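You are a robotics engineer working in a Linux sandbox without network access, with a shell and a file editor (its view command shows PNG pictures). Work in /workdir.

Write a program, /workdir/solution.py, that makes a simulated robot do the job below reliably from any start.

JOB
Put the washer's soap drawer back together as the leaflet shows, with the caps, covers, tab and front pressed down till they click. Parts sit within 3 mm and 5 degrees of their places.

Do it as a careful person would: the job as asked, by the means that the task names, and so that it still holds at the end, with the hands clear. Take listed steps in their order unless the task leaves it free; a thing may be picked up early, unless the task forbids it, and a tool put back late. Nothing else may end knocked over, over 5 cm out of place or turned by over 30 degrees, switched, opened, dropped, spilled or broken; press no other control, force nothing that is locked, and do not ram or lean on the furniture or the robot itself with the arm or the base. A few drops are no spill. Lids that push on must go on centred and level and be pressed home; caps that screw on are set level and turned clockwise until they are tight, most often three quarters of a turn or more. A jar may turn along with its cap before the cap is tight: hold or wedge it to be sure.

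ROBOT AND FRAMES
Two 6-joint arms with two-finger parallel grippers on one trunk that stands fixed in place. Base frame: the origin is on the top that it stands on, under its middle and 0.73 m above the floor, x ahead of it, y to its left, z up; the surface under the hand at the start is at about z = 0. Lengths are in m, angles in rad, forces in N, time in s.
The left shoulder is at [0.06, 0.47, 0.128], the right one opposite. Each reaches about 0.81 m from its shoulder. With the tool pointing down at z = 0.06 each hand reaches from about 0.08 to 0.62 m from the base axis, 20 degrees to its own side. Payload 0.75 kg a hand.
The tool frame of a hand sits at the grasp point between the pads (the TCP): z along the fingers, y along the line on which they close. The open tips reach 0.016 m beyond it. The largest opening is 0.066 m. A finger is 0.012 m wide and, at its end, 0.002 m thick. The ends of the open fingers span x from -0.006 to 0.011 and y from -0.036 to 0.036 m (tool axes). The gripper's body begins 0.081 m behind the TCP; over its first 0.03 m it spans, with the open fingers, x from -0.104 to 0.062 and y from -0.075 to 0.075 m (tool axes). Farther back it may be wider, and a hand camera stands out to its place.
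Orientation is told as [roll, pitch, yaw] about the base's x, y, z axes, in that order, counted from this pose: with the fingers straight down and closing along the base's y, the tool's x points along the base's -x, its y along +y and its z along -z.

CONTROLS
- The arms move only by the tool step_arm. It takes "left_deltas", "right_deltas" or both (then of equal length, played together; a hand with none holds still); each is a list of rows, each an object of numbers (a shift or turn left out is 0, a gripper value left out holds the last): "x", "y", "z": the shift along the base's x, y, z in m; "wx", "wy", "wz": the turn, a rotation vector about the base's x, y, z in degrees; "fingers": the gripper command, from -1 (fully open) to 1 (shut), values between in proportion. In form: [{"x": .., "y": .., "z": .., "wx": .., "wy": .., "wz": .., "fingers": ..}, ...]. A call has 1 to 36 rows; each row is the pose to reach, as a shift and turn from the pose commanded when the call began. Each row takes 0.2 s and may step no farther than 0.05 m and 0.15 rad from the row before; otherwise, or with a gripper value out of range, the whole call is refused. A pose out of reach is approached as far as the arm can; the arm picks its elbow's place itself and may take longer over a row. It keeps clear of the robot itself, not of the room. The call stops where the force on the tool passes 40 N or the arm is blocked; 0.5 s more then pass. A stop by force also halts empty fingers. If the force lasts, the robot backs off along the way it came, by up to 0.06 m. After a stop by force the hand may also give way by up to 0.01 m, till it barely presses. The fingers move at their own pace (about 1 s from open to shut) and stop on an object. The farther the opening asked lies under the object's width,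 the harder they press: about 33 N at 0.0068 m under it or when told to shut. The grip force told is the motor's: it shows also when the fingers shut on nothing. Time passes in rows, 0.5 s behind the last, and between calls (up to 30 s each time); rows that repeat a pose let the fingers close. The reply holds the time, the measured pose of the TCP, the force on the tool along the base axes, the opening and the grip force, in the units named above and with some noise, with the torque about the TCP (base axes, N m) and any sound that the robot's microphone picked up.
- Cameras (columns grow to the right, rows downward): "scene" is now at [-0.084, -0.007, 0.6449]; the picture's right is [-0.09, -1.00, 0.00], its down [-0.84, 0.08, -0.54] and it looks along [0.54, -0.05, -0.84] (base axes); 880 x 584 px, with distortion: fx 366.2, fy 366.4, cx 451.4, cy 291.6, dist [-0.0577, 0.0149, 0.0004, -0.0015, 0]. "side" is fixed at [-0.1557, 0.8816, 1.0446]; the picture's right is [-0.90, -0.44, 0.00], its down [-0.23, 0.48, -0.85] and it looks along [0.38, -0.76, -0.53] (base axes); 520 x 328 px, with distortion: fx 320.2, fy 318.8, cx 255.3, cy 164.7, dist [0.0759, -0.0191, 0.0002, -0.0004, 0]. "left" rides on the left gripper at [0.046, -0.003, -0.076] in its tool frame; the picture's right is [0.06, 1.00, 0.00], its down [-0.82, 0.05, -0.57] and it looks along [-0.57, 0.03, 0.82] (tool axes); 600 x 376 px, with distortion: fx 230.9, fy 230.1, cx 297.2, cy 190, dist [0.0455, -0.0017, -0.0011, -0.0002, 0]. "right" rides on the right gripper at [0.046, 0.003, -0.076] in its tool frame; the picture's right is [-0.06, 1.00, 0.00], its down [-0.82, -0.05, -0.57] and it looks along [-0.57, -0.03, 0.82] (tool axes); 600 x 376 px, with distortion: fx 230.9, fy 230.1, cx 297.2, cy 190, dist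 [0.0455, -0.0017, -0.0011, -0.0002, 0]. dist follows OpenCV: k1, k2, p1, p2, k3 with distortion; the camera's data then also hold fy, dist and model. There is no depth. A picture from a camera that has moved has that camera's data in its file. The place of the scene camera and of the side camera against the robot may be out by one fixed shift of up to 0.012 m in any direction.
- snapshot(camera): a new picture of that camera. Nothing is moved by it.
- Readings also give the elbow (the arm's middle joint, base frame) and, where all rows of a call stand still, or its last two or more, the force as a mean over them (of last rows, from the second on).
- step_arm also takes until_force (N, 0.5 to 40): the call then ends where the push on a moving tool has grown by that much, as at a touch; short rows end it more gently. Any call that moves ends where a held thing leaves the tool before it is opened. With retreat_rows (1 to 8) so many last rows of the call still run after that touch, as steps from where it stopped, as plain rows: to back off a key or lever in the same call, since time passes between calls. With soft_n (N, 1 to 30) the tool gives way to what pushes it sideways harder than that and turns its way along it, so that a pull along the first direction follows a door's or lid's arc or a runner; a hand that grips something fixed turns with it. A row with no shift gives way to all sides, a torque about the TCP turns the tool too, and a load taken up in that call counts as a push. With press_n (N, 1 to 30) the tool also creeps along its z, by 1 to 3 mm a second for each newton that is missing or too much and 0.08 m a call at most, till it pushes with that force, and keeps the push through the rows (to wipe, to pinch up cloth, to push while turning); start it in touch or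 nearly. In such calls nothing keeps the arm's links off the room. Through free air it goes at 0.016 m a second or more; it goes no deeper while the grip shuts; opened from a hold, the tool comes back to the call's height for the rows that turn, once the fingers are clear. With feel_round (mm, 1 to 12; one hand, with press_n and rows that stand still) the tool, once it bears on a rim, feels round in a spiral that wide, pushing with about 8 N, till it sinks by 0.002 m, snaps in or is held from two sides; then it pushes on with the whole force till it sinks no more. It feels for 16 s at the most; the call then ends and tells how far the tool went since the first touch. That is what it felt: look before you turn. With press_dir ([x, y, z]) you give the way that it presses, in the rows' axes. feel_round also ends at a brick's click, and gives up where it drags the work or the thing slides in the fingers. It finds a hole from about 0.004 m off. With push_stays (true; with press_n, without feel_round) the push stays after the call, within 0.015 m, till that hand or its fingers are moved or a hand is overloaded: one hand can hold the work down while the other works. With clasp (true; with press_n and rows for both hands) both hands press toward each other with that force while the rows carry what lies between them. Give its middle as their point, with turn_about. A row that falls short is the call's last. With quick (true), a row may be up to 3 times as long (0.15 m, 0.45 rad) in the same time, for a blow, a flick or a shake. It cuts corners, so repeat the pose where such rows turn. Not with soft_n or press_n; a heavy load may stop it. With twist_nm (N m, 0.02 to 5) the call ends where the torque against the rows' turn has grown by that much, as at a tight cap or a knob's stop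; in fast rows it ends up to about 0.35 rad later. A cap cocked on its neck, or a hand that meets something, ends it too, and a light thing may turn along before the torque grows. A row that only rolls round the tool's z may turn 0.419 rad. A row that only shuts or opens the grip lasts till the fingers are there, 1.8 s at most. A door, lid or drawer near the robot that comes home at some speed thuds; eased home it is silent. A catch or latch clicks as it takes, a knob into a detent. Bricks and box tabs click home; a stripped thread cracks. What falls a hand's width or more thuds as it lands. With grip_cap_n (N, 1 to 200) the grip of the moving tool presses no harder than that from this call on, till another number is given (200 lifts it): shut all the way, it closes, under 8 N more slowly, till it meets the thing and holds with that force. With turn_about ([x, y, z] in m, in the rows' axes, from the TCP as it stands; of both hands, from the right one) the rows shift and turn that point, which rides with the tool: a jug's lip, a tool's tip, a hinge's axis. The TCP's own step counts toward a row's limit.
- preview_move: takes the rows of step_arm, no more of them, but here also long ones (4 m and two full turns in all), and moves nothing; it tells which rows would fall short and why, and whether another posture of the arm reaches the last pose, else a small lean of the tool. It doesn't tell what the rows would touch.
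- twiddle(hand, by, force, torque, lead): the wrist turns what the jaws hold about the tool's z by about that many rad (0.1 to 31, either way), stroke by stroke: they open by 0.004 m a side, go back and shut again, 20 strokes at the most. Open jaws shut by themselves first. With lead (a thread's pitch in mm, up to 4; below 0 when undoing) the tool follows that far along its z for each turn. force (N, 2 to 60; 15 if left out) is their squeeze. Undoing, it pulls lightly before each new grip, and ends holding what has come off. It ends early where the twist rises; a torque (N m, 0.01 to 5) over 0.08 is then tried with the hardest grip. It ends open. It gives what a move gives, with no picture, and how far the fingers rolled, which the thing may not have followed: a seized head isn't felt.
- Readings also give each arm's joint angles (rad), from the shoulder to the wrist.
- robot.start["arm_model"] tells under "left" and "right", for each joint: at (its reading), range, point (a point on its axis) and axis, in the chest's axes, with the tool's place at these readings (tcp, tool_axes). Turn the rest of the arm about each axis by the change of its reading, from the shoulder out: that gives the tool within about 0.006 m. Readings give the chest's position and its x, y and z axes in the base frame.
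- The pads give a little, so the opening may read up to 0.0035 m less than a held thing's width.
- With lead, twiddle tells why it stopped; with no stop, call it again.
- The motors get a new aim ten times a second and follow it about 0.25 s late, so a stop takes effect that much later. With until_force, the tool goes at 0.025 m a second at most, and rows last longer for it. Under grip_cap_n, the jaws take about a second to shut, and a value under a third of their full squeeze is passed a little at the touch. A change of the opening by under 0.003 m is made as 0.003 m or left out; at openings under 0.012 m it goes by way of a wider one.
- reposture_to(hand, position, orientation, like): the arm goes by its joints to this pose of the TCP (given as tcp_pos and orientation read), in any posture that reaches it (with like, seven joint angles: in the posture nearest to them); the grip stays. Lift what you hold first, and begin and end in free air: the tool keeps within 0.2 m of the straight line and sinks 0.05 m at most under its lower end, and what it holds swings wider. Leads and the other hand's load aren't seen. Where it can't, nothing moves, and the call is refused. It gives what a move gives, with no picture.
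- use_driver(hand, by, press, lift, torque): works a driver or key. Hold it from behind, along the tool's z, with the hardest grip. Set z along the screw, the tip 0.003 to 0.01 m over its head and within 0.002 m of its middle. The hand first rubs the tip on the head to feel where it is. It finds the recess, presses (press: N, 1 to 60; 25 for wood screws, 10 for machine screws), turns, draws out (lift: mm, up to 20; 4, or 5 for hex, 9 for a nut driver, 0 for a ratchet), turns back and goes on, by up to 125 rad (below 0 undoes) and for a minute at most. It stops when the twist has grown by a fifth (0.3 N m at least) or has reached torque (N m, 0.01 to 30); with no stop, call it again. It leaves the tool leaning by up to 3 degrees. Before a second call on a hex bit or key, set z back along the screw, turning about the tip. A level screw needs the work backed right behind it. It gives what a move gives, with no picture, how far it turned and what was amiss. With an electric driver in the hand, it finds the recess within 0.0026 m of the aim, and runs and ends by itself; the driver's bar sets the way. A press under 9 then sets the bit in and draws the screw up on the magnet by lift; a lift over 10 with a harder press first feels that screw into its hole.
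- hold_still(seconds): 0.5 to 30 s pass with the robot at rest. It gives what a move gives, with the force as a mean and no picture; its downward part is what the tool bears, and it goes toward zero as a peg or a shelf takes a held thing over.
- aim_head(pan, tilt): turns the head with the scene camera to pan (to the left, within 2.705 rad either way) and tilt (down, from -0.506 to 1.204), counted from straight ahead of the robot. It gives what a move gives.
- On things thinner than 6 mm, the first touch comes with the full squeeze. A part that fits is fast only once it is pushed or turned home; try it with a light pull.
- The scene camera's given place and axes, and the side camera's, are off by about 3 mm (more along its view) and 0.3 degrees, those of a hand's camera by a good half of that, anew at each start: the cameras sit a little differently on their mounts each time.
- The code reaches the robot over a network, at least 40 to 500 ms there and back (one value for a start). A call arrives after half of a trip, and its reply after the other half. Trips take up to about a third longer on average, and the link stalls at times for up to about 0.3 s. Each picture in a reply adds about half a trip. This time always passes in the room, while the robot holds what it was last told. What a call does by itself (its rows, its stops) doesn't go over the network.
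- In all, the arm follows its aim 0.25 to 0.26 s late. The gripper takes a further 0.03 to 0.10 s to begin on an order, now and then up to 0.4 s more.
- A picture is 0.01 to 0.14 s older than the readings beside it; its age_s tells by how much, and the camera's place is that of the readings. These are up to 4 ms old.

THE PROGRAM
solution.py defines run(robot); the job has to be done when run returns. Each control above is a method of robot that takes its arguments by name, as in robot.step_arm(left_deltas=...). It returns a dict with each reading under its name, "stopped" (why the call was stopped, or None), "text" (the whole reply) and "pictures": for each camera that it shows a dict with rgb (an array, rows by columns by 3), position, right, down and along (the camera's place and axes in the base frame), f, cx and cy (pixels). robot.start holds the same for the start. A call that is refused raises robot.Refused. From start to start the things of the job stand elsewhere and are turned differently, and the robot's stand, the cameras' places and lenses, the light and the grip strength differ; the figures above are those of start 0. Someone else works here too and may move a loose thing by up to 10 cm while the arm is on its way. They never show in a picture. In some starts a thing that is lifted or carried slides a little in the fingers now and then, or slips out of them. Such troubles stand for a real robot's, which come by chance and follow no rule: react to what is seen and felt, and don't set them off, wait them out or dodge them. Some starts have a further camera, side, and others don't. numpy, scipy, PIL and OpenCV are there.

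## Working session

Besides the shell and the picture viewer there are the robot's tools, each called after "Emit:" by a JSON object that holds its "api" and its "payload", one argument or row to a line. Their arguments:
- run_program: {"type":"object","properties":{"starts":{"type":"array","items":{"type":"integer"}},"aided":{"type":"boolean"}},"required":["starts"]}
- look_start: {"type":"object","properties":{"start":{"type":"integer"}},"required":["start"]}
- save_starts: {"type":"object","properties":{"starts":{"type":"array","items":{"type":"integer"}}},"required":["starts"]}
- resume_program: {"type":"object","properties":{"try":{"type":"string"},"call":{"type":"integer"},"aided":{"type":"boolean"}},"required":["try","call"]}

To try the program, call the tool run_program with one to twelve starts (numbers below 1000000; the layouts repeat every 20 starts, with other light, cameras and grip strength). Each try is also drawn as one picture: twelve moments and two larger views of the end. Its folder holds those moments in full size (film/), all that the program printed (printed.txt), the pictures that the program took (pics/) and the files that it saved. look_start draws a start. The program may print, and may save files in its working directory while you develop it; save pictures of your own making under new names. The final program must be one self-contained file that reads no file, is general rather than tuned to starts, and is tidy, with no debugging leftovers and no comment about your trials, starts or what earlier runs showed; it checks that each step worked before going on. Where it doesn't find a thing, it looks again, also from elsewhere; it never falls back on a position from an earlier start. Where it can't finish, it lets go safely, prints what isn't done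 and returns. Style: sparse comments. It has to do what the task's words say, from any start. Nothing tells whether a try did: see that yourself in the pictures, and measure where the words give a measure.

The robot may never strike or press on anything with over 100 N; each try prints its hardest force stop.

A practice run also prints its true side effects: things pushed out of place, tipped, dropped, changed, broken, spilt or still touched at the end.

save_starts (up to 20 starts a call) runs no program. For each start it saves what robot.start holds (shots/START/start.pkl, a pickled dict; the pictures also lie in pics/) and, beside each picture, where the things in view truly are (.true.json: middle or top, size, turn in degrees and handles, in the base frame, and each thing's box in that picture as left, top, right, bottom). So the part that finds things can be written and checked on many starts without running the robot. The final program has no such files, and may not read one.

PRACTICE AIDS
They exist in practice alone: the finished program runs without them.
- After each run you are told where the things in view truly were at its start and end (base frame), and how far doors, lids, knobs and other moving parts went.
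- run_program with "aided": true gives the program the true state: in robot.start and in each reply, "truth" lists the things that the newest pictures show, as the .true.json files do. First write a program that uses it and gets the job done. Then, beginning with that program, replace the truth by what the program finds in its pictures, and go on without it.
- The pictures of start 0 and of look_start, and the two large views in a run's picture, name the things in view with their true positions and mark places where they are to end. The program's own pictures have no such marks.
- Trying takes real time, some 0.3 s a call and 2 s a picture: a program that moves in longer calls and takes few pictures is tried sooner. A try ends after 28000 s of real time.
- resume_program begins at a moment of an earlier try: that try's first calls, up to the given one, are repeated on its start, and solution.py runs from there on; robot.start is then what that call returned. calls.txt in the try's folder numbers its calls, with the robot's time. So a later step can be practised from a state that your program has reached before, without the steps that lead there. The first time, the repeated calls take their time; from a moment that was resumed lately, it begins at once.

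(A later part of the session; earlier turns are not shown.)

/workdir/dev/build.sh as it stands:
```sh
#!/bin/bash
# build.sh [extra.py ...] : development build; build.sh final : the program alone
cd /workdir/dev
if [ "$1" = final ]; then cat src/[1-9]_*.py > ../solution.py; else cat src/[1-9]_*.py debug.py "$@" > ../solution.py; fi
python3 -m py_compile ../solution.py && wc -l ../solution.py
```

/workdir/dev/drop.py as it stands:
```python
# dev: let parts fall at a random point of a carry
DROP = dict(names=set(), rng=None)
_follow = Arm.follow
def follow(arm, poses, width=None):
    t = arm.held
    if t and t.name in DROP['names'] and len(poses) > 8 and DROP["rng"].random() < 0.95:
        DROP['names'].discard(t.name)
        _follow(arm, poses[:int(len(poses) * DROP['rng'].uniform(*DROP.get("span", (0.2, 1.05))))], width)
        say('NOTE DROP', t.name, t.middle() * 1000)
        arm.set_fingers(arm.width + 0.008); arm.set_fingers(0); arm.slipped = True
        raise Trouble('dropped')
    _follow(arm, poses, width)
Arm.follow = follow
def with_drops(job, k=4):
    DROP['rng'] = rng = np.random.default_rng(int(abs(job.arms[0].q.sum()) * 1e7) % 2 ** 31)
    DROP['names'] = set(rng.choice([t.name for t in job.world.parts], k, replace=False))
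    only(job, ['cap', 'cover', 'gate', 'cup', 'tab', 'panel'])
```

```bash
cd /workdir && cat /tmp/t38h.txt; echo; awk '/INSPECT left gate/{f=1} f' runs/027_start102/debug.txt | grep -v "track " | cut -c1-180 | head -120; cat dev/x32.py dev/x33.py; cat dev/sumry.py
```

```text
0 [('front panel', 'e92 tilt 36/90')]; 1 []; 2 []; 3 []; 4 []; 5 [('leaflet', 'NONE')]; 6 []; 7 [('leaflet', 'NONE')]; 8 [('leaflet', 'NONE')]; 9 [('leaflet', 'NONE')]; 10 []; 11 []; 12 []; 13 []; 14 [('leaflet', 'NONE')]; 15 []; 16 [('leaflet', 'NONE')]; 17 [('leaflet', 'NONE')]; 18 [('leaflet', 'NONE')]; 19 [('leaflet', 'NONE')]; cpu 372.351178571

[20 1024s] INSPECT left gate
[21 1028s]     move right 10 miss [-0.9  1.8 -1.6] 0.3deg F [1.4 0.3 1.4] w 66.0 tcp [ 392.6 -301.5   97.2]
[22 1028s]   find FAILED right left gate 121/0.47/0/1.0 121/0.45/0/1.0 121/0.30/0/1.0 112/0.25/0/0.4 cpu 19
[22 1028s] INSPECT left gate
[23 1036s]     move right 19 miss [-0.4 -0.8 -2.3] 0.7deg F [-2.8 -0.5 -2. ] w 66.0 tcp [ 414.1 -323.4  127.9]
[24 1036s]   find ok right left gate 92/0.90/15/0.0 78/0.90/13/0.0 92/0.91/12/0.0 92/0.85/9/0.0 cpu 21
[24 1036s] PLAN left gate right rescue  cost 2 pick yaw 86 lean 2; goal yaw 86 lean 2 cpu 22
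[25 1041s]     fingers right 24 -> 23.5
[26 1043s]     move right 4 miss [ 0.7 -0.1  0.5] 0.5deg F [ 2.3  1.8 -0.8] w 23.5 tcp [ 404.2 -324.7  103.4]
[27 1043s] PICK left gate
[28 1046s]     move right 3 miss [-1.9  1.1  1.3] 0.3deg F [ 0.3 -0.9  2.2] w 23.5 tcp [ 401.2 -322.7   73.7]
[31 1053s]     settle right 3 miss [ 1.1 -0.3  1.3] 0.2deg F [0.9 0.  0.9] w 23.5 tcp [ 404.3 -324.    73.7]
[33 1055s]     slide right [ -1.1   0.2 -24.3] F [-0.7 -2.9  9. ] w 23.1 tcp [ 404.9 -322.8   52.3]
[33 1055s] TROUBLE the right hand was stopped on its way
[34 1057s]     slide right [0.  0.  4.7] F [-1.   0.5  7. ] w 23.5 tcp [ 403.7 -322.7   52.5]
[35 1058s]     fingers right 0 -> 10.9
[36 1061s]     slide right [ 0.  0. 40.] F [ 0.9 -1.  -2. ] w 10.9 at [ 399.8 -300.9   64.4] up 0.01 yaw -6
[37 1061s] PLAN left gate right rescue held cost 3 pick yaw 86 lean 3; goal yaw 86 lean 3 cpu 22
[37 1061s] SET_DOWN left gate
[38 1067s]     move right 21 miss [-1.3  0.9  0. ] 0.3deg F [0.  0.2 1.7] w 10.9 at [168.9 -14.1  58.4] up 0.01 yaw -6
[40 1069s]     move right 3 miss [-1.4  0.9 -2.3] 0.2deg F [-0.9  1.1  1.1] w 10.9 at [168.6 -14.1  35.9] up 0.01 yaw -6
[41 1070s]     slide right [-0. -0. -5.] F [-1.3  0.1  1.4] w 10.9 at [168.9 -14.4  31.7] up 0.01 yaw -6
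[42 1072s]     slide right [-0. -0. -5.] F [-0.7 -0.7  9.2] w 10.9 at [168.9 -13.3  29.4] up 0.00 yaw -6
[43 1073s]     slide right [0.  0.  4.8] F [-1.2 -0.2  2.7] w 10.9 tcp [167.9 -35.7  46.9]
[44 1075s]     fingers right 23 -> 22.8
[45 1076s]     slide right [ 1.6 -1.4 45. ] F [-0.7 -0.1 -1. ] w 22.8 tcp [167.2 -42.4  78.3]
[45 1076s] OVERVIEW
[46 1082s]     move right 20 miss [ 0.8 -5.3  1.4] 0.4deg F [-1.8 -0.1 -1.4] w 22.8 tcp [ 330.8 -475.3  191.4]
[47 1082s]   find ok scene left gate 96/0.90/11/0.1 95/0.90/10/0.1 96/0.92/10/0.1 94/0.92/9/0.1 cpu 24
[47 1082s] INSPECT left gate
[48 1089s]     move right 20 miss [-6.5  0.4 -1.7] 0.3deg F [-0.8  0.4  0.7] w 65.6 tcp [113.2 -16.   85.8]
[49 1089s]   find ok right left gate 118/0.96/23/0.1 118/0.96/23/0.1 118/0.96/22/0.1 118/0.96/19/0.1 cpu 25
[49 1089s] PLAN left gate left table  cost 2 pick yaw -92 lean 2; goal yaw -90 lean 2 cpu 26
[50 1096s]     move right 20 miss [ 0.6 -3.2  0.9] 0.7deg F [-3.2 -0.2 -1.5] w 65.6 tcp [ 330.6 -473.2  190.9]
[51 1102s]     move left 23 miss [ 3.6 -0.3 -4.5] 0.2deg F [0.3 0.7 0.8] w 65.6 tcp [128.9 -40.6  69.1]
[52 1102s] PICK left gate
[53 1104s]     move left 3 miss [ 1.1  0.2 -2.1] 0.2deg F [ 0.2 -0.5  1.1] w 35.4 tcp [129.2 -41.8  39.9]
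[53 1104s]     settle left 0 miss [ 1.1  0.2 -2.1] 0.2deg F [ 0.2 -0.5  1.1] w 35.4 tcp [129.2 -41.8  39.9]
[55 1107s]     slide left [ -0.7  -1.4 -21.7] F [ 0.8 -0.4  0.7] w 35.4 tcp [129.1 -43.5  18.7]
[55 1107s]     settle left 0 miss [ 1.1 -0.7  0.5] 0.3deg F [ 0.8 -0.4  0.7] w 35.4 tcp [129.1 -43.5  18.7]
[56 1108s]     fingers left 0 -> 23.1
[57 1111s]     slide left [ 0.  0. 40.] F [ 0.   0.2 -1.6] w 23.1 at [128.3  -9.   27.9] up 0.02 yaw -93
[58 1111s] PLAN left gate left table held cost 2 pick yaw -92 lean 1; goal yaw -90 lean 2 cpu 27
[58 1111s] SET_DOWN left gate
[59 1114s]     move left 7 miss [3.  0.1 0.1] 0.5deg F [ 0.7 -0.2  1. ] w 23.1 at [173.  -14.9  34.9] up 0.08 yaw -90
[61 1116s]     move left 3 miss [-0.9 -1.8 -1.7] 0.4deg F [0.  0.5 1.1] w 23.1 at [169.2 -16.8  13.3] up 0.07 yaw -90
[62 1118s]     slide left [-0. -0. -5.] F [-0.2 -1.1  0.7] w 23.1 at [169.  -15.7   9.7] up 0.07 yaw -90
[63 1119s]     slide left [-0. -0. -5.] F [ 0.1 -1.1  5.3] w 22.8 at [168.8 -16.2   4.5] up 0.07 yaw -90
[64 1121s]     slide left [0.  0.  2.2] F [-1.   0.5  2.2] w 22.8 tcp [168.5 -44.9  18. ]
[65 1122s]     fingers left 35 -> 35.0
[66 1124s]     slide left [-0.1  1.6 45. ] F [-0.4 -0.2 -1.6] w 35.0 tcp [165.9 -39.5  46.3]
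[66 1124s] PLAN left gate right seat  cost 32 pick yaw 90 lean 54; goal yaw 180 lean 32 cpu 27
[67 1130s]     move left 22 miss [-2.   1.6  4.8] 0.2deg F [-2.7 -1.1 -1.2] w 35.0 tcp [328.  471.6 194.8]
[68 1138s]     move right 32 miss [-1.8  1.   1.1] 0.2deg F [0.8 0.7 1.6] w 65.6 tcp [166.8 -96.9  50.8]
[69 1138s] PICK left gate
[70 1140s]     move right 3 miss [-1.6  0.7 -0.9] 0.1deg F [-0.9 -2.1  2. ] w 35.4 tcp [164.  -70.5  30.9]
[71 1142s]     settle right 1 miss [-0.9 -0.3  1.1] 0.3deg F [-0.2 -2.1  1.4] w 35.4 tcp [164.7 -71.5  32.9]
[73 1145s]     slide right [  1.3  18.6 -15.9] F [-0.1 -1.   2.1] w 35.4 tcp [167.3 -53.3  16.3]
[74 1147s]     settle right 1 miss [-0.6  0.5 -0. ] 0.3deg F [-0.1 -2.1  1.1] w 35.4 tcp [165.3 -51.1  17.6]
[75 1149s]     fingers right 0 -> 22.8
[76 1152s]     slide right [ 0.  0. 40.] F [-0.4 -0.7 -3.2] w 22.8 at [164.5 -14.8  36.3] up 0.08 yaw -91
[77 1152s] PLAN left gate right seat held cost 32 pick yaw 89 lean 54; goal yaw 180 lean 32 cpu 28
[77 1152s] INSERT left gate
[78 1160s]     move right 35 miss [ 0.8 -3.5 -4. ] 1.1deg F [1.3 0.7 0.5] w 22.8 seat [-0.2 -4.2 62.1] [-0.6  0.8 -0.4]
[79 1167s]     move left 26 miss [-0.6 -1.2 -2. ] 1.0deg F [-2.8  2.2 -0.5] w 66.0 tcp [437.9 115.6 146.8]
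[83 1173s]     settle right 2 miss [ 0.  -0.4 -1.4] 0.3deg F [0.1 1.7 1.2] w 22.8 seat [ 0.  -0.4 59.6] [-0.3  0.1 -0.1]
[87 1180s] TROUBLE the right hand was stopped on its way
[88 1181s]     slide right [ 0.   0.  22.8] F [-1.1 -4.3 -1.3] w 22.8 seat [-2.5 -2.1 71.5] [-1.   0.2  0.1]
[89 1181s] PLAN left gate right seat held cost 31 pick yaw 180 lean 31; goal yaw 180 lean 31 cpu 29
[89 1181s] INSERT left gate
[90 1188s]     move left 26 miss [-2.4 -0.4  5.4] 0.9deg F [ 2.7 -0.3  0.4] w 66.0 tcp [327.6 469.6 195.4]
[91 1190s]     move right 2 miss [ 0.9 -1.9 -2.6] 0.6deg F [0.1 0.9 0.9] w 22.8 seat [ 0.6 -2.4 63.6] [-0.3  0.2 -0.4]
[92 1196s]     move left 26 miss [-0.1 -1.  -1.8] 0.8deg F [-2.8  1.9  0.2] w 66.0 tcp [437.9 115.7 147. ]
[95 1200s]     settle right 1 miss [ 0.1  0.8 -0.1] 0.1deg F [0.  0.7 0.4] w 22.8 seat [ 0.1  0.8 60.9] [-0.1 -0.   0. ]
[104 1219s]     settle right 7 miss [-1.1 -1.8 -4.7] 0.5deg F [1.1 1.2 0.7] w 22.8 seat [-1.1 -1.8 52.3] [-0.3  0.4  0.1]
[105 1220s]     slide right [-0. -0. -5.] F [0.7 1.4 0.7] w 22.8 seat [ 0.  -1.7 49.4] [-0.1  0.3 -0. ]
[106 1222s]     slide right [ -0.  -0. -10.] F [-0.2  1.1  1.9] w 22.8 seat [ 0.5 -1.9 41.7] [ 0.2  0.2 -0.1]
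[107 1223s]     slide right [ -0.  -0. -10.] F [0.3 1.  1.6] w 22.8 seat [ 0.6 -2.3 32.8] [ 0.3  0.1 -0.2]
[108 1225s]     slide right [ -0.  -0. -10.] F [0.4 0.7 1.7] w 22.8 seat [ 0.4 -2.9 23.6] [ 0.4 -0.  -0.2]
[109 1227s]     slide right [ -0.  -0. -10.] F [0.  0.4 1.4] w 22.8 seat [ 0.4 -3.2 13. ] [ 0.2  0.1 -0.2]
[110 1228s]     slide right [ -0.  -0. -10.] F [-1.6  0.7  5.1] w 22.8 seat [ 0.3 -3.2  4.4] [ 0.2  0.1 -0.4]
[111 1230s]     slide right [-0. -0. -5.] F [-3.1 -0.3  8.7] w 22.8 seat [ 1.2 -2.7  4.3] [ 0.2 -0.4 -0.3]
[112 1231s]     slide right [0.  0.  4.5] F [-1.7  0.6  5.2] w 22.8 tcp [426.  -11.   80.4]
[113 1233s]     fingers right 35 -> 35.0
[114 1235s]     slide right [-23.4  -0.2  38.5] F [ 2.2  2.1 -1. ] w 35.0 tcp [405.5 -14.8 101.4]
[116 1235s] CONFIRM left gate
[116 1235s] HOME left gate
[117 1243s]     move left 26 miss [-1.5  0.4  3.1] 0.8deg F [ 2.3 -0.2  0.8] w 66.0 tcp [328.5 470.4 193.1]
[119 1253s]     move right 40 miss [ 0.2 -2.9  4.6] 1.1deg F [-0.3  0.5 -1.5] w 35.0 tcp [ 330.2 -472.9  194.6]
[119 1253s] END cpu 31.22676701
def main(job):
    DROP['rng'] = rng = np.random.default_rng(int(abs(job.arms[0].q.sum()) * 1e7) % 2 ** 31)
    DROP['names'] = {rng.choice(['right gate', 'left gate', 'release tab']), rng.choice(['liquid cup', 'front panel'])}
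    only(job, ['cap', 'cover', 'gate', 'cup', 'tab', 'panel'])
def main(job):
    w = job.world; job.survey()
    thing = [t for t in w.parts if 'tab' in t.name][0]
    job.locate(thing); job.pick(thing, job.approach(thing)); job.check_hold(thing)
    move = job.planner.plan(thing); arm, watcher = move.arm, w.other(move.arm)
    spin = thing.spun_like(np.eye(4), inv(thing.goal()) @ move.goal)
    tool_at = lambda h, d=(0, 0): thing.goal() @ pose((d[0] * MM, d[1] * MM, h)) @ spin @ inv(thing.T)
    off = lambda: (inv(thing.goal()) @ thing.place())[:3, 3] * 1000
    down = unit(0.1 * job.tub.T[:3, 0] - Z)
    job.travel(arm, tool_at(0.035))
    watcher.follow(job.planner.beside(watcher, apply(thing.goal(), 0.03 * Z), (arm.tool(), tool_at(0))), OPEN)
    for d in [(-.6, 0), (-1.2, 0), (-1.8, 0), (-2.4, 0), (0, 0), (.6, 0), (-.6, .8), (-.6, -.8), (-.6, 1.5), (-.6, -1.5), (-.6, 0)]:
        try:
            foot = thing.T[:3, 3]
            job.line_up(thing, move); arm.settle(tool_at(0.02, d), 0.0012, foot, down); job.line_up(thing, move)
            arm.settle(tool_at(0.016, d), 0.0005, foot, down)
            P = [off()]; arm.clicked = False
            for k in range(4):
                arm.slide(-0.004 * Z, 0.004); P.append(off())
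                if arm.force[2] > 5 or P[-1][2] < 6.5: break
            say('TEST', d, f'w {arm.width*1000:.0f} F {arm.force[2]:.1f}', *P)
            arm.draw_back((0.036 - off()[2] * MM) * Z)
        except Trouble: break
# compact summary of debug logs: sumry.py RUN [starts]
import sys,re,glob
run=sys.argv[1]
for d in sorted(glob.glob(f'/workdir/runs/{run}_start*'),key=lambda s:int(s.split('start')[-1])):
    if len(sys.argv)>2 and d.split('start')[-1] not in sys.argv[2].split(','): continue
    out=[];last=None
    try: L=open(d+'/debug.txt').read().split('\n')
    except: continue
    for l in L:
        m=re.match(r'\[(\d+) (\d+)s\] +(.*)',l)
        if not m: continue
        n,t,s=m.groups()
        if s.startswith('PLAN'):
            p=re.match(r'PLAN (.*) (left|right) (seat|table|rescue) (?:held)? cost (\S+)',s)
            if 'held' not in s: continue
            s=f"{p[1].replace('long cap ','').replace(' ','_')}:{p[2][0].upper()}{p[3][0]}"+(f'({p[4]})' if float(p[4])>12 else '')
        elif s.startswith('ROBOT'):
            if 'hardest' in s and 'leant' not in s: continue
            s=s[7:-1].replace('heard: ','').replace("'",'').replace('the commanded pose is now the measured one','').replace('out of reach, approached as far as the arm can','OOR')[:75]
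        elif s.startswith(('TROUBLE','GAVE','MAKE_ROOM','PRESS','END','Traceback','NOTE')): s=s.replace('TROUBLE','!')[:60]
        elif 'FAILED' in s: s='nofind:'+s.split()[2]
        else: continue
        key=re.sub(r'[\d.]+','',s)[:30]
        if key==last and not s.startswith(('(','snap')): out[-1]+='*'
        else: out.append(f'{n}:{s}')
        last=key
    print('==',d.split('/')[-1],t+'s',' | '.join(out))
```

```bash
cd /workdir && cat > dev/x36.py <<'E'
def main(job):
    DROP['span'] = (0.03, 0.6)
    with_drops(job, 3)
E
dev/build.sh drop.py x36.py; cp solution.py dev/sol028.py; (OMP_NUM_THREADS=1 timeout 900 python3 dev/t38.py dev/final_v8.py head > /tmp/t38h.txt 2>&1 &) ; sleep 1
```

```text
1950 ../solution.py
```

Emit:
{"api": "run_program", "payload": {
  "starts": [2001,2002,2003,2005,2006,2007,2009,2010,2011,2012],
  "aided": true
}}

```text
start 2001: the program ran to its end; ended at 1115 s after 579 calls; force stops 0; side effects: none; picture: runs/028_start2001/film.png
truly, at the start (base frame, m): soap drawer tub middle [0.375, -0.065, 0.029], turned -90.0 degrees; flow gate middle [0.395, -0.368, 0.044], turned -81.0 degrees; flow gate middle [0.348, -0.375, 0.044], turned -81.0 degrees; liquid soap cup middle [0.31, -0.264, 0.045], turned -81.0 degrees; long siphon cap middle [0.292, 0.245, 0.029], turned -90.0 degrees; bleach cover middle [0.405, 0.233, 0.021], turned -90.0 degrees; long siphon cap middle [0.292, 0.185, 0.029], turned -90.0 degrees; softener cover middle [0.405, 0.137, 0.021], turned -90.0 degrees; short siphon cap middle [0.292, 0.125, 0.026], turned -90.0 degrees; release tab middle [0.291, -0.384, 0.024], turned -81.0 degrees; drawer front panel middle [0.447, -0.305, 0.049], turned -81.0 degrees; small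 drying mat middle [0.37, 0.185, 0.004], turned -90.0 degrees; ribbed drying mat middle [0.364, -0.317, 0.012], turned -81.0 degrees; soap drawer leaflet middle [0.618, -0.099, 0.133], turned -93.0 degrees
truly, at the end (base frame, m): soap drawer tub middle [0.379, -0.071, 0.029], turned -90.0 degrees; flow gate middle [0.437, -0.011, 0.04], turned 90.0 degrees; flow gate middle [0.459, -0.132, 0.04], turned -90.0 degrees; liquid soap cup middle [0.326, -0.011, 0.041], turned -90.0 degrees; long siphon cap middle [0.35, -0.071, 0.027], turned -148.0 degrees; bleach cover middle [0.327, -0.071, 0.064], turned -90.0 degrees; long siphon cap middle [0.379, -0.131, 0.027], turned -143.0 degrees; softener cover middle [0.341, -0.131, 0.064], turned -90.0 degrees; short siphon cap middle [0.314, -0.011, 0.028], turned -110.0 degrees; release tab middle [0.447, -0.071, 0.055], turned -90.0 degrees; drawer front panel middle [0.259, -0.07, 0.043], turned -90.0 degrees; ribbed drying mat middle [0.346, -0.323, 0.012], turned -83.0 degrees; small drying mat middle [0.37, 0.185, 0.004], turned -90.0 degrees

start 2002: the program ran to its end; ended at 1685 s after 800 calls; force stops 0; side effects: none; picture: runs/028_start2002/film.png
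truly, at the start (base frame, m): soap drawer tub middle [0.375, -0.065, 0.029], turned -90.0 degrees; flow gate middle [0.393, -0.38, 0.044], turned -90.0 degrees; flow gate middle [0.346, -0.38, 0.044], turned -90.0 degrees; liquid soap cup middle [0.325, -0.265, 0.045], turned -90.0 degrees; long siphon cap middle [0.292, 0.245, 0.029], turned -90.0 degrees; bleach cover middle [0.405, 0.233, 0.021], turned -90.0 degrees; long siphon cap middle [0.292, 0.185, 0.029], turned -90.0 degrees; softener cover middle [0.405, 0.137, 0.021], turned -90.0 degrees; short siphon cap middle [0.292, 0.125, 0.026], turned -90.0 degrees; release tab middle [0.288, -0.38, 0.024], turned -90.0 degrees; drawer front panel middle [0.454, -0.325, 0.049], turned -90.0 degrees; small drying mat middle [0.37, 0.185, 0.004], turned -90.0 degrees; ribbed drying mat middle [0.37, -0.325, 0.012], turned -90.0 degrees; soap drawer leaflet middle [0.619, -0.005, 0.133], turned -94.0 degrees
truly, at the end (base frame, m): soap drawer tub middle [0.382, -0.063, 0.029], turned -90.0 degrees; flow gate middle [0.463, -0.124, 0.04], turned -90.0 degrees; flow gate middle [0.44, -0.003, 0.04], turned -90.0 degrees; liquid soap cup middle [0.33, -0.003, 0.041], turned -90.0 degrees; long siphon cap middle [0.353, -0.063, 0.027], turned -145.0 degrees; bleach cover middle [0.33, -0.063, 0.064], turned -90.0 degrees; long siphon cap middle [0.383, -0.123, 0.027], turned -116.0 degrees; softener cover middle [0.345, -0.123, 0.064], turned -90.0 degrees; short siphon cap middle [0.318, -0.003, 0.028], turned -84.0 degrees; release tab middle [0.45, -0.063, 0.055], turned -90.0 degrees; drawer front panel middle [0.262, -0.063, 0.043], turned -90.0 degrees; ribbed drying mat middle [0.356, -0.329, 0.012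], turned -92.0 degrees; small drying mat middle [0.37, 0.185, 0.004], turned -90.0 degrees

start 2003: the program ran to its end; ended at 1286 s after 585 calls; force stops 0; side effects: none; picture: runs/028_start2003/film.png
truly, at the start (base frame, m): soap drawer tub middle [0.375, -0.065, 0.029], turned -90.0 degrees; flow gate middle [0.394, -0.38, 0.044], turned -91.0 degrees; flow gate middle [0.347, -0.379, 0.044], turned -91.0 degrees; liquid soap cup middle [0.327, -0.264, 0.045], turned -91.0 degrees; long siphon cap middle [0.287, 0.238, 0.029], turned -88.0 degrees; bleach cover middle [0.4, 0.231, 0.021], turned -88.0 degrees; long siphon cap middle [0.289, 0.178, 0.029], turned -88.0 degrees; softener cover middle [0.404, 0.135, 0.021], turned -88.0 degrees; short siphon cap middle [0.292, 0.118, 0.026], turned -88.0 degrees; release tab middle [0.289, -0.379, 0.024], turned -91.0 degrees; drawer front panel middle [0.456, -0.325, 0.049], turned -91.0 degrees; small drying mat middle [0.367, 0.181, 0.004], turned -88.0 degrees; ribbed drying mat middle [0.371, -0.325, 0.012], turned -91.0 degrees; soap drawer leaflet middle [0.629, -0.081, 0.133], turned -93.0 degrees
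truly, at the end (base frame, m): soap drawer tub middle [0.378, -0.066, 0.029], turned -90.0 degrees; flow gate middle [0.437, -0.006, 0.04], turned 90.0 degrees; flow gate middle [0.459, -0.126, 0.04], turned -89.0 degrees; liquid soap cup middle [0.326, -0.006, 0.041], turned -90.0 degrees; long siphon cap middle [0.349, -0.066, 0.027], turned -126.0 degrees; bleach cover middle [0.326, -0.066, 0.064], turned -90.0 degrees; long siphon cap middle [0.379, -0.126, 0.027], turned -152.0 degrees; softener cover middle [0.341, -0.126, 0.064], turned -90.0 degrees; short siphon cap middle [0.314, -0.006, 0.028], turned -82.0 degrees; release tab middle [0.446, -0.066, 0.055], turned -90.0 degrees; drawer front panel middle [0.258, -0.066, 0.043], turned -90.0 degrees; ribbed drying mat middle [0.352, -0.33, 0.012], turned -92.0 degrees; small drying mat middle [0.367, 0.181, 0.004], turned -88.0 degrees

start 2005: the program ran to its end; ended at 1889 s after 854 calls; force stops 0; side effects: none; picture: runs/028_start2005/film.png
truly, at the start (base frame, m): soap drawer tub middle [0.325, -0.065, 0.029], turned -90.0 degrees; flow gate middle [0.345, -0.369, 0.044], turned -83.0 degrees; flow gate middle [0.298, -0.374, 0.044], turned -83.0 degrees; liquid soap cup middle [0.263, -0.263, 0.045], turned -83.0 degrees; long siphon cap middle [0.242, 0.246, 0.029], turned -92.0 degrees; bleach cover middle [0.354, 0.231, 0.021], turned -92.0 degrees; long siphon cap middle [0.24, 0.186, 0.029], turned -92.0 degrees; softener cover middle [0.352, 0.135, 0.021], turned -92.0 degrees; short siphon cap middle [0.238, 0.126, 0.026], turned -92.0 degrees; release tab middle [0.24, -0.381, 0.024], turned -83.0 degrees; drawer front panel middle [0.426, -0.328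, 0.049], turned -84.0 degrees; small drying mat middle [0.318, 0.184, 0.004], turned -92.0 degrees; ribbed drying mat middle [0.315, -0.317, 0.012], turned -83.0 degrees; soap drawer leaflet middle [0.571, -0.095, 0.133], turned -87.0 degrees
truly, at the end (base frame, m): soap drawer tub middle [0.338, -0.072, 0.029], turned -90.0 degrees; flow gate middle [0.42, -0.133, 0.04], turned 90.0 degrees; flow gate middle [0.397, -0.012, 0.04], turned 90.0 degrees; liquid soap cup middle [0.286, -0.012, 0.041], turned -90.0 degrees; long siphon cap middle [0.339, -0.133, 0.027], turned -156.0 degrees; bleach cover middle [0.286, -0.072, 0.064], turned -90.0 degrees; long siphon cap middle [0.309, -0.072, 0.027], turned -112.0 degrees; softener cover middle [0.301, -0.133, 0.064], turned -90.0 degrees; short siphon cap middle [0.274, -0.012, 0.028], turned -85.0 degrees; release tab middle [0.406, -0.072, 0.055], turned -90.0 degrees; drawer front panel middle [0.218, -0.072, 0.043], turned -90.0 degrees; ribbed drying mat middle [0.3, -0.321, 0.012], turned -85.0 degrees; small drying mat middle [0.318, 0.184, 0.004], turned -92.0 degrees

start 2006: the program ran to its end; ended at 982 s after 516 calls; force stops 0; side effects: soap cup is still touched; picture: runs/028_start2006/film.png
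truly, at the start (base frame, m): soap drawer tub middle [0.375, -0.065, 0.029], turned -90.0 degrees; flow gate middle [0.398, -0.375, 0.044], turned -86.0 degrees; flow gate middle [0.351, -0.378, 0.044], turned -86.0 degrees; liquid soap cup middle [0.323, -0.265, 0.045], turned -86.0 degrees; long siphon cap middle [0.29, 0.241, 0.029], turned -92.0 degrees; bleach cover middle [0.402, 0.226, 0.021], turned -92.0 degrees; long siphon cap middle [0.288, 0.181, 0.029], turned -92.0 degrees; softener cover middle [0.4, 0.13, 0.021], turned -92.0 degrees; short siphon cap middle [0.286, 0.121, 0.026], turned -92.0 degrees; release tab middle [0.293, -0.382, 0.024], turned -86.0 degrees; drawer front panel middle [0.456, -0.316, 0.049], turned -86.0 degrees; small drying mat middle [0.366, 0.179, 0.004], turned -92.0 degrees; ribbed drying mat middle [0.371, -0.322, 0.012], turned -86.0 degrees; soap drawer leaflet middle [0.636, -0.083, 0.133], turned -91.0 degrees
truly, at the end (base frame, m): soap drawer tub middle [0.382, -0.07, 0.029], turned -90.0 degrees; flow gate middle [0.463, -0.13, 0.04], turned -90.0 degrees; flow gate middle [0.44, -0.009, 0.04], turned -90.0 degrees; liquid soap cup middle [0.312, -0.267, 0.076], turned -88.0 degrees; long siphon cap middle [0.353, -0.07, 0.027], turned -144.0 degrees; bleach cover middle [0.33, -0.07, 0.064], turned -90.0 degrees; long siphon cap middle [0.383, -0.13, 0.027], turned -154.0 degrees; softener cover middle [0.345, -0.13, 0.064], turned -90.0 degrees; short siphon cap middle [0.286, 0.121, 0.026], turned -92.0 degrees; release tab middle [0.284, -0.38, 0.024], turned -88.0 degrees; drawer front panel middle [0.448, -0.319, 0.049], turned -88.0 degrees; ribbed drying mat middle [0.364, -0.323, 0.012], turned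 -88.0 degrees; soap drawer leaflet middle [0.636, -0.083, 0.133], turned -91.0 degrees; small drying mat middle [0.366, 0.179, 0.004], turned -92.0 degrees; folded yellow t-shirt middle [0.351, -0.358, -0.264], turned -89.0 degrees; folded yellow t-shirt middle [0.349, -0.366, -0.285], turned -91.0 degrees
^^^^^^^^^^^^^^^
  File "solution.py", line 1875, in g
    if after: after(r, *a, **k)
              ~~~~~^^^^^^^^^^^^
  File "solution.py", line 1898, in after_follow
    T = arm.tool(); e = T[:3, 3] - poses[-1][:3, 3]
                                   ~~~~~^^^^
IndexError: list index out of range

start 2007: the program ran to its end; ended at 1159 s after 583 calls; force stops 0; side effects: none; picture: runs/028_start2007/film.png
truly, at the start (base frame, m): soap drawer tub middle [0.375, -0.065, 0.029], turned -90.0 degrees; flow gate middle [0.393, -0.38, 0.044], turned -90.0 degrees; flow gate middle [0.346, -0.38, 0.044], turned -90.0 degrees; liquid soap cup middle [0.325, -0.265, 0.045], turned -90.0 degrees; long siphon cap middle [0.292, 0.245, 0.029], turned -90.0 degrees; bleach cover middle [0.405, 0.233, 0.021], turned -90.0 degrees; long siphon cap middle [0.292, 0.185, 0.029], turned -90.0 degrees; softener cover middle [0.405, 0.137, 0.021], turned -90.0 degrees; short siphon cap middle [0.292, 0.125, 0.026], turned -90.0 degrees; release tab middle [0.288, -0.38, 0.024], turned -90.0 degrees; drawer front panel middle [0.454, -0.325, 0.049], turned -90.0 degrees; small drying mat middle [0.37, 0.185, 0.004], turned -90.0 degrees; ribbed drying mat middle [0.37, -0.325, 0.012], turned -90.0 degrees; soap drawer leaflet middle [0.618, -0.081, 0.133], turned -91.0 degrees
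truly, at the end (base frame, m): soap drawer tub middle [0.376, -0.067, 0.029], turned -90.0 degrees; flow gate middle [0.435, -0.007, 0.04], turned -90.0 degrees; flow gate middle [0.457, -0.128, 0.04], turned -90.0 degrees; liquid soap cup middle [0.324, -0.007, 0.041], turned -90.0 degrees; long siphon cap middle [0.376, -0.127, 0.027], turned -154.0 degrees; bleach cover middle [0.324, -0.067, 0.064], turned -90.0 degrees; long siphon cap middle [0.347, -0.067, 0.027], turned -143.0 degrees; softener cover middle [0.338, -0.127, 0.064], turned -90.0 degrees; short siphon cap middle [0.312, -0.007, 0.028], turned -96.0 degrees; release tab middle [0.444, -0.068, 0.055], turned 90.0 degrees; drawer front panel middle [0.256, -0.066, 0.043], turned -90.0 degrees; ribbed drying mat middle [0.353, -0.329, 0.012], turned -91.0 degrees; small drying mat middle [0.37, 0.185, 0.004], turned -90.0 degrees

start 2009: the program ran to its end; ended at 606 s after 294 calls; force stops 0; side effects: soap gate is still touched; picture: runs/028_start2009/film.png
truly, at the start (base frame, m): soap drawer tub middle [0.375, -0.065, 0.029], turned -90.0 degrees; flow gate middle [0.393, -0.38, 0.044], turned -90.0 degrees; flow gate middle [0.346, -0.38, 0.044], turned -90.0 degrees; liquid soap cup middle [0.325, -0.265, 0.045], turned -90.0 degrees; long siphon cap middle [0.286, 0.239, 0.029], turned -90.0 degrees; bleach cover middle [0.399, 0.226, 0.021], turned -90.0 degrees; long siphon cap middle [0.286, 0.179, 0.029], turned -90.0 degrees; softener cover middle [0.399, 0.13, 0.021], turned -90.0 degrees; short siphon cap middle [0.285, 0.119, 0.026], turned -90.0 degrees; release tab middle [0.288, -0.38, 0.024], turned -90.0 degrees; drawer front panel middle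 [0.454, -0.325, 0.049], turned -90.0 degrees; small drying mat middle [0.364, 0.178, 0.004], turned -90.0 degrees; soap drawer leaflet middle [0.617, -0.008, 0.133], turned -91.0 degrees; ribbed drying mat middle [0.37, -0.325, 0.012], turned -90.0 degrees
truly, at the end (base frame, m): soap drawer tub middle [0.382, -0.072, 0.029], turned -89.0 degrees; flow gate middle [0.389, -0.382, 0.075], turned -90.0 degrees; flow gate middle [0.342, -0.38, 0.044], turned -91.0 degrees; liquid soap cup middle [0.322, -0.265, 0.045], turned -91.0 degrees; long siphon cap middle [0.353, -0.072, 0.027], turned -141.0 degrees; bleach cover middle [0.33, -0.072, 0.064], turned -89.0 degrees; long siphon cap middle [0.384, -0.132, 0.027], turned -130.0 degrees; softener cover middle [0.346, -0.132, 0.064], turned -89.0 degrees; short siphon cap middle [0.285, 0.119, 0.026], turned -90.0 degrees; release tab middle [0.284, -0.38, 0.024], turned -91.0 degrees; drawer front panel middle [0.451, -0.327, 0.049], turned -91.0 degrees; ribbed drying mat middle [0.366, -0.326, 0.012], turned -91.0 degrees; small drying mat middle [0.364, 0.178, 0.004], turned -90.0 degrees; soap drawer leaflet middle [0.617, -0.008, 0.133], turned -91.0 degrees
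^^^^^^^^^^^^^^^
  File "solution.py", line 1875, in g
    if after: after(r, *a, **k)
              ~~~~~^^^^^^^^^^^^
  File "solution.py", line 1898, in after_follow
    T = arm.tool(); e = T[:3, 3] - poses[-1][:3, 3]
                                   ~~~~~^^^^
IndexError: list index out of range

start 2010: the program ran to its end; ended at 1061 s after 566 calls; force stops 0; side effects: none; picture: runs/028_start2010/film.png
truly, at the start (base frame, m): soap drawer tub middle [0.375, -0.065, 0.029], turned -90.0 degrees; flow gate middle [0.396, -0.382, 0.044], turned -89.0 degrees; flow gate middle [0.349, -0.383, 0.044], turned -89.0 degrees; liquid soap cup middle [0.322, -0.269, 0.045], turned -89.0 degrees; long siphon cap middle [0.292, 0.245, 0.029], turned -90.0 degrees; bleach cover middle [0.405, 0.233, 0.021], turned -90.0 degrees; long siphon cap middle [0.292, 0.185, 0.029], turned -90.0 degrees; softener cover middle [0.405, 0.137, 0.021], turned -90.0 degrees; short siphon cap middle [0.292, 0.125, 0.026], turned -90.0 degrees; release tab middle [0.287, -0.384, 0.024], turned -89.0 degrees; drawer front panel middle [0.452, -0.289, 0.049], turned -89.0 degrees; small drying mat middle [0.37, 0.185, 0.004], turned -90.0 degrees; ribbed drying mat middle [0.368, -0.328, 0.012], turned -89.0 degrees; soap drawer leaflet middle [0.609, -0.047, 0.133], turned -89.0 degrees
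truly, at the end (base frame, m): soap drawer tub middle [0.376, -0.069, 0.029], turned -90.0 degrees; flow gate middle [0.434, -0.008, 0.04], turned -89.0 degrees; flow gate middle [0.457, -0.129, 0.04], turned -89.0 degrees; liquid soap cup middle [0.324, -0.009, 0.041], turned -90.0 degrees; long siphon cap middle [0.377, -0.129, 0.027], turned -159.0 degrees; bleach cover middle [0.324, -0.069, 0.064], turned -90.0 degrees; long siphon cap middle [0.347, -0.069, 0.027], turned -131.0 degrees; softener cover middle [0.339, -0.129, 0.064], turned -90.0 degrees; short siphon cap middle [0.312, -0.009, 0.028], turned -81.0 degrees; release tab middle [0.444, -0.069, 0.055], turned -89.0 degrees; drawer front panel middle [0.256, -0.069, 0.043], turned -90.0 degrees; ribbed drying mat middle [0.354, -0.332, 0.012], turned -91.0 degrees; small drying mat middle [0.37, 0.185, 0.004], turned -90.0 degrees

start 2011: the program ran to its end; ended at 1118 s after 575 calls; force stops 0; side effects: none; picture: runs/028_start2011/film.png
truly, at the start (base frame, m): soap drawer tub middle [0.375, -0.065, 0.029], turned -90.0 degrees; flow gate middle [0.391, -0.367, 0.044], turned -86.0 degrees; flow gate middle [0.345, -0.371, 0.044], turned -86.0 degrees; liquid soap cup middle [0.315, -0.258, 0.045], turned -86.0 degrees; long siphon cap middle [0.292, 0.245, 0.029], turned -90.0 degrees; bleach cover middle [0.405, 0.233, 0.021], turned -90.0 degrees; long siphon cap middle [0.292, 0.185, 0.029], turned -90.0 degrees; softener cover middle [0.405, 0.137, 0.021], turned -90.0 degrees; short siphon cap middle [0.292, 0.125, 0.026], turned -90.0 degrees; release tab middle [0.287, -0.375, 0.024], turned -86.0 degrees; drawer front panel middle [0.449, -0.308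, 0.049], turned -86.0 degrees; small drying mat middle [0.37, 0.185, 0.004], turned -90.0 degrees; ribbed drying mat middle [0.364, -0.314, 0.012], turned -86.0 degrees; soap drawer leaflet middle [0.625, -0.027, 0.133], turned -87.0 degrees
truly, at the end (base frame, m): soap drawer tub middle [0.382, -0.07, 0.029], turned -90.0 degrees; flow gate middle [0.463, -0.131, 0.04], turned 90.0 degrees; flow gate middle [0.441, -0.01, 0.04], turned -90.0 degrees; liquid soap cup middle [0.33, -0.01, 0.041], turned -90.0 degrees; long siphon cap middle [0.382, -0.13, 0.027], turned -155.0 degrees; bleach cover middle [0.33, -0.069, 0.064], turned -90.0 degrees; long siphon cap middle [0.353, -0.07, 0.027], turned -129.0 degrees; softener cover middle [0.344, -0.13, 0.064], turned -90.0 degrees; short siphon cap middle [0.318, -0.009, 0.028], turned -93.0 degrees; release tab middle [0.45, -0.07, 0.055], turned -90.0 degrees; drawer front panel middle [0.262, -0.069, 0.043], turned -90.0 degrees; ribbed drying mat middle [0.347, -0.319, 0.012], turned -88.0 degrees; small drying mat middle [0.37, 0.185, 0.004], turned -90.0 degrees

start 2012: the program ran to its end; ended at 1366 s after 666 calls; force stops 1, the hardest at 40 N; side effects: none; picture: runs/028_start2012/film.png
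truly, at the start (base frame, m): soap drawer tub middle [0.375, -0.065, 0.029], turned -90.0 degrees; flow gate middle [0.393, -0.38, 0.044], turned -90.0 degrees; flow gate middle [0.346, -0.38, 0.044], turned -90.0 degrees; liquid soap cup middle [0.325, -0.265, 0.045], turned -90.0 degrees; long siphon cap middle [0.292, 0.245, 0.029], turned -90.0 degrees; bleach cover middle [0.405, 0.233, 0.021], turned -90.0 degrees; long siphon cap middle [0.292, 0.185, 0.029], turned -90.0 degrees; softener cover middle [0.405, 0.137, 0.021], turned -90.0 degrees; short siphon cap middle [0.292, 0.125, 0.026], turned -90.0 degrees; release tab middle [0.288, -0.38, 0.024], turned -90.0 degrees; drawer front panel middle [0.454, -0.325, 0.049], turned -90.0 degrees; small drying mat middle [0.37, 0.185, 0.004], turned -90.0 degrees; ribbed drying mat middle [0.37, -0.325, 0.012], turned -90.0 degrees; soap drawer leaflet middle [0.627, -0.035, 0.133], turned -86.0 degrees
truly, at the end (base frame, m): soap drawer tub middle [0.377, -0.075, 0.029], turned -90.0 degrees; flow gate middle [0.458, -0.135, 0.04], turned 90.0 degrees; flow gate middle [0.434, -0.014, 0.04], turned -90.0 degrees; liquid soap cup middle [0.324, -0.015, 0.041], turned -89.0 degrees; long siphon cap middle [0.348, -0.075, 0.027], turned -8.0 degrees; bleach cover middle [0.325, -0.075, 0.064], turned -90.0 degrees; long siphon cap middle [0.378, -0.135, 0.027], turned -141.0 degrees; softener cover middle [0.34, -0.136, 0.064], turned -90.0 degrees; short siphon cap middle [0.312, -0.015, 0.028], turned -89.0 degrees; release tab middle [0.445, -0.075, 0.055], turned -90.0 degrees; drawer front panel middle [0.257, -0.076, 0.043], turned -90.0 degrees; ribbed drying mat middle [0.354, -0.329, 0.012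], turned -91.0 degrees; small drying mat middle [0.37, 0.185, 0.004], turned -90.0 degrees
```

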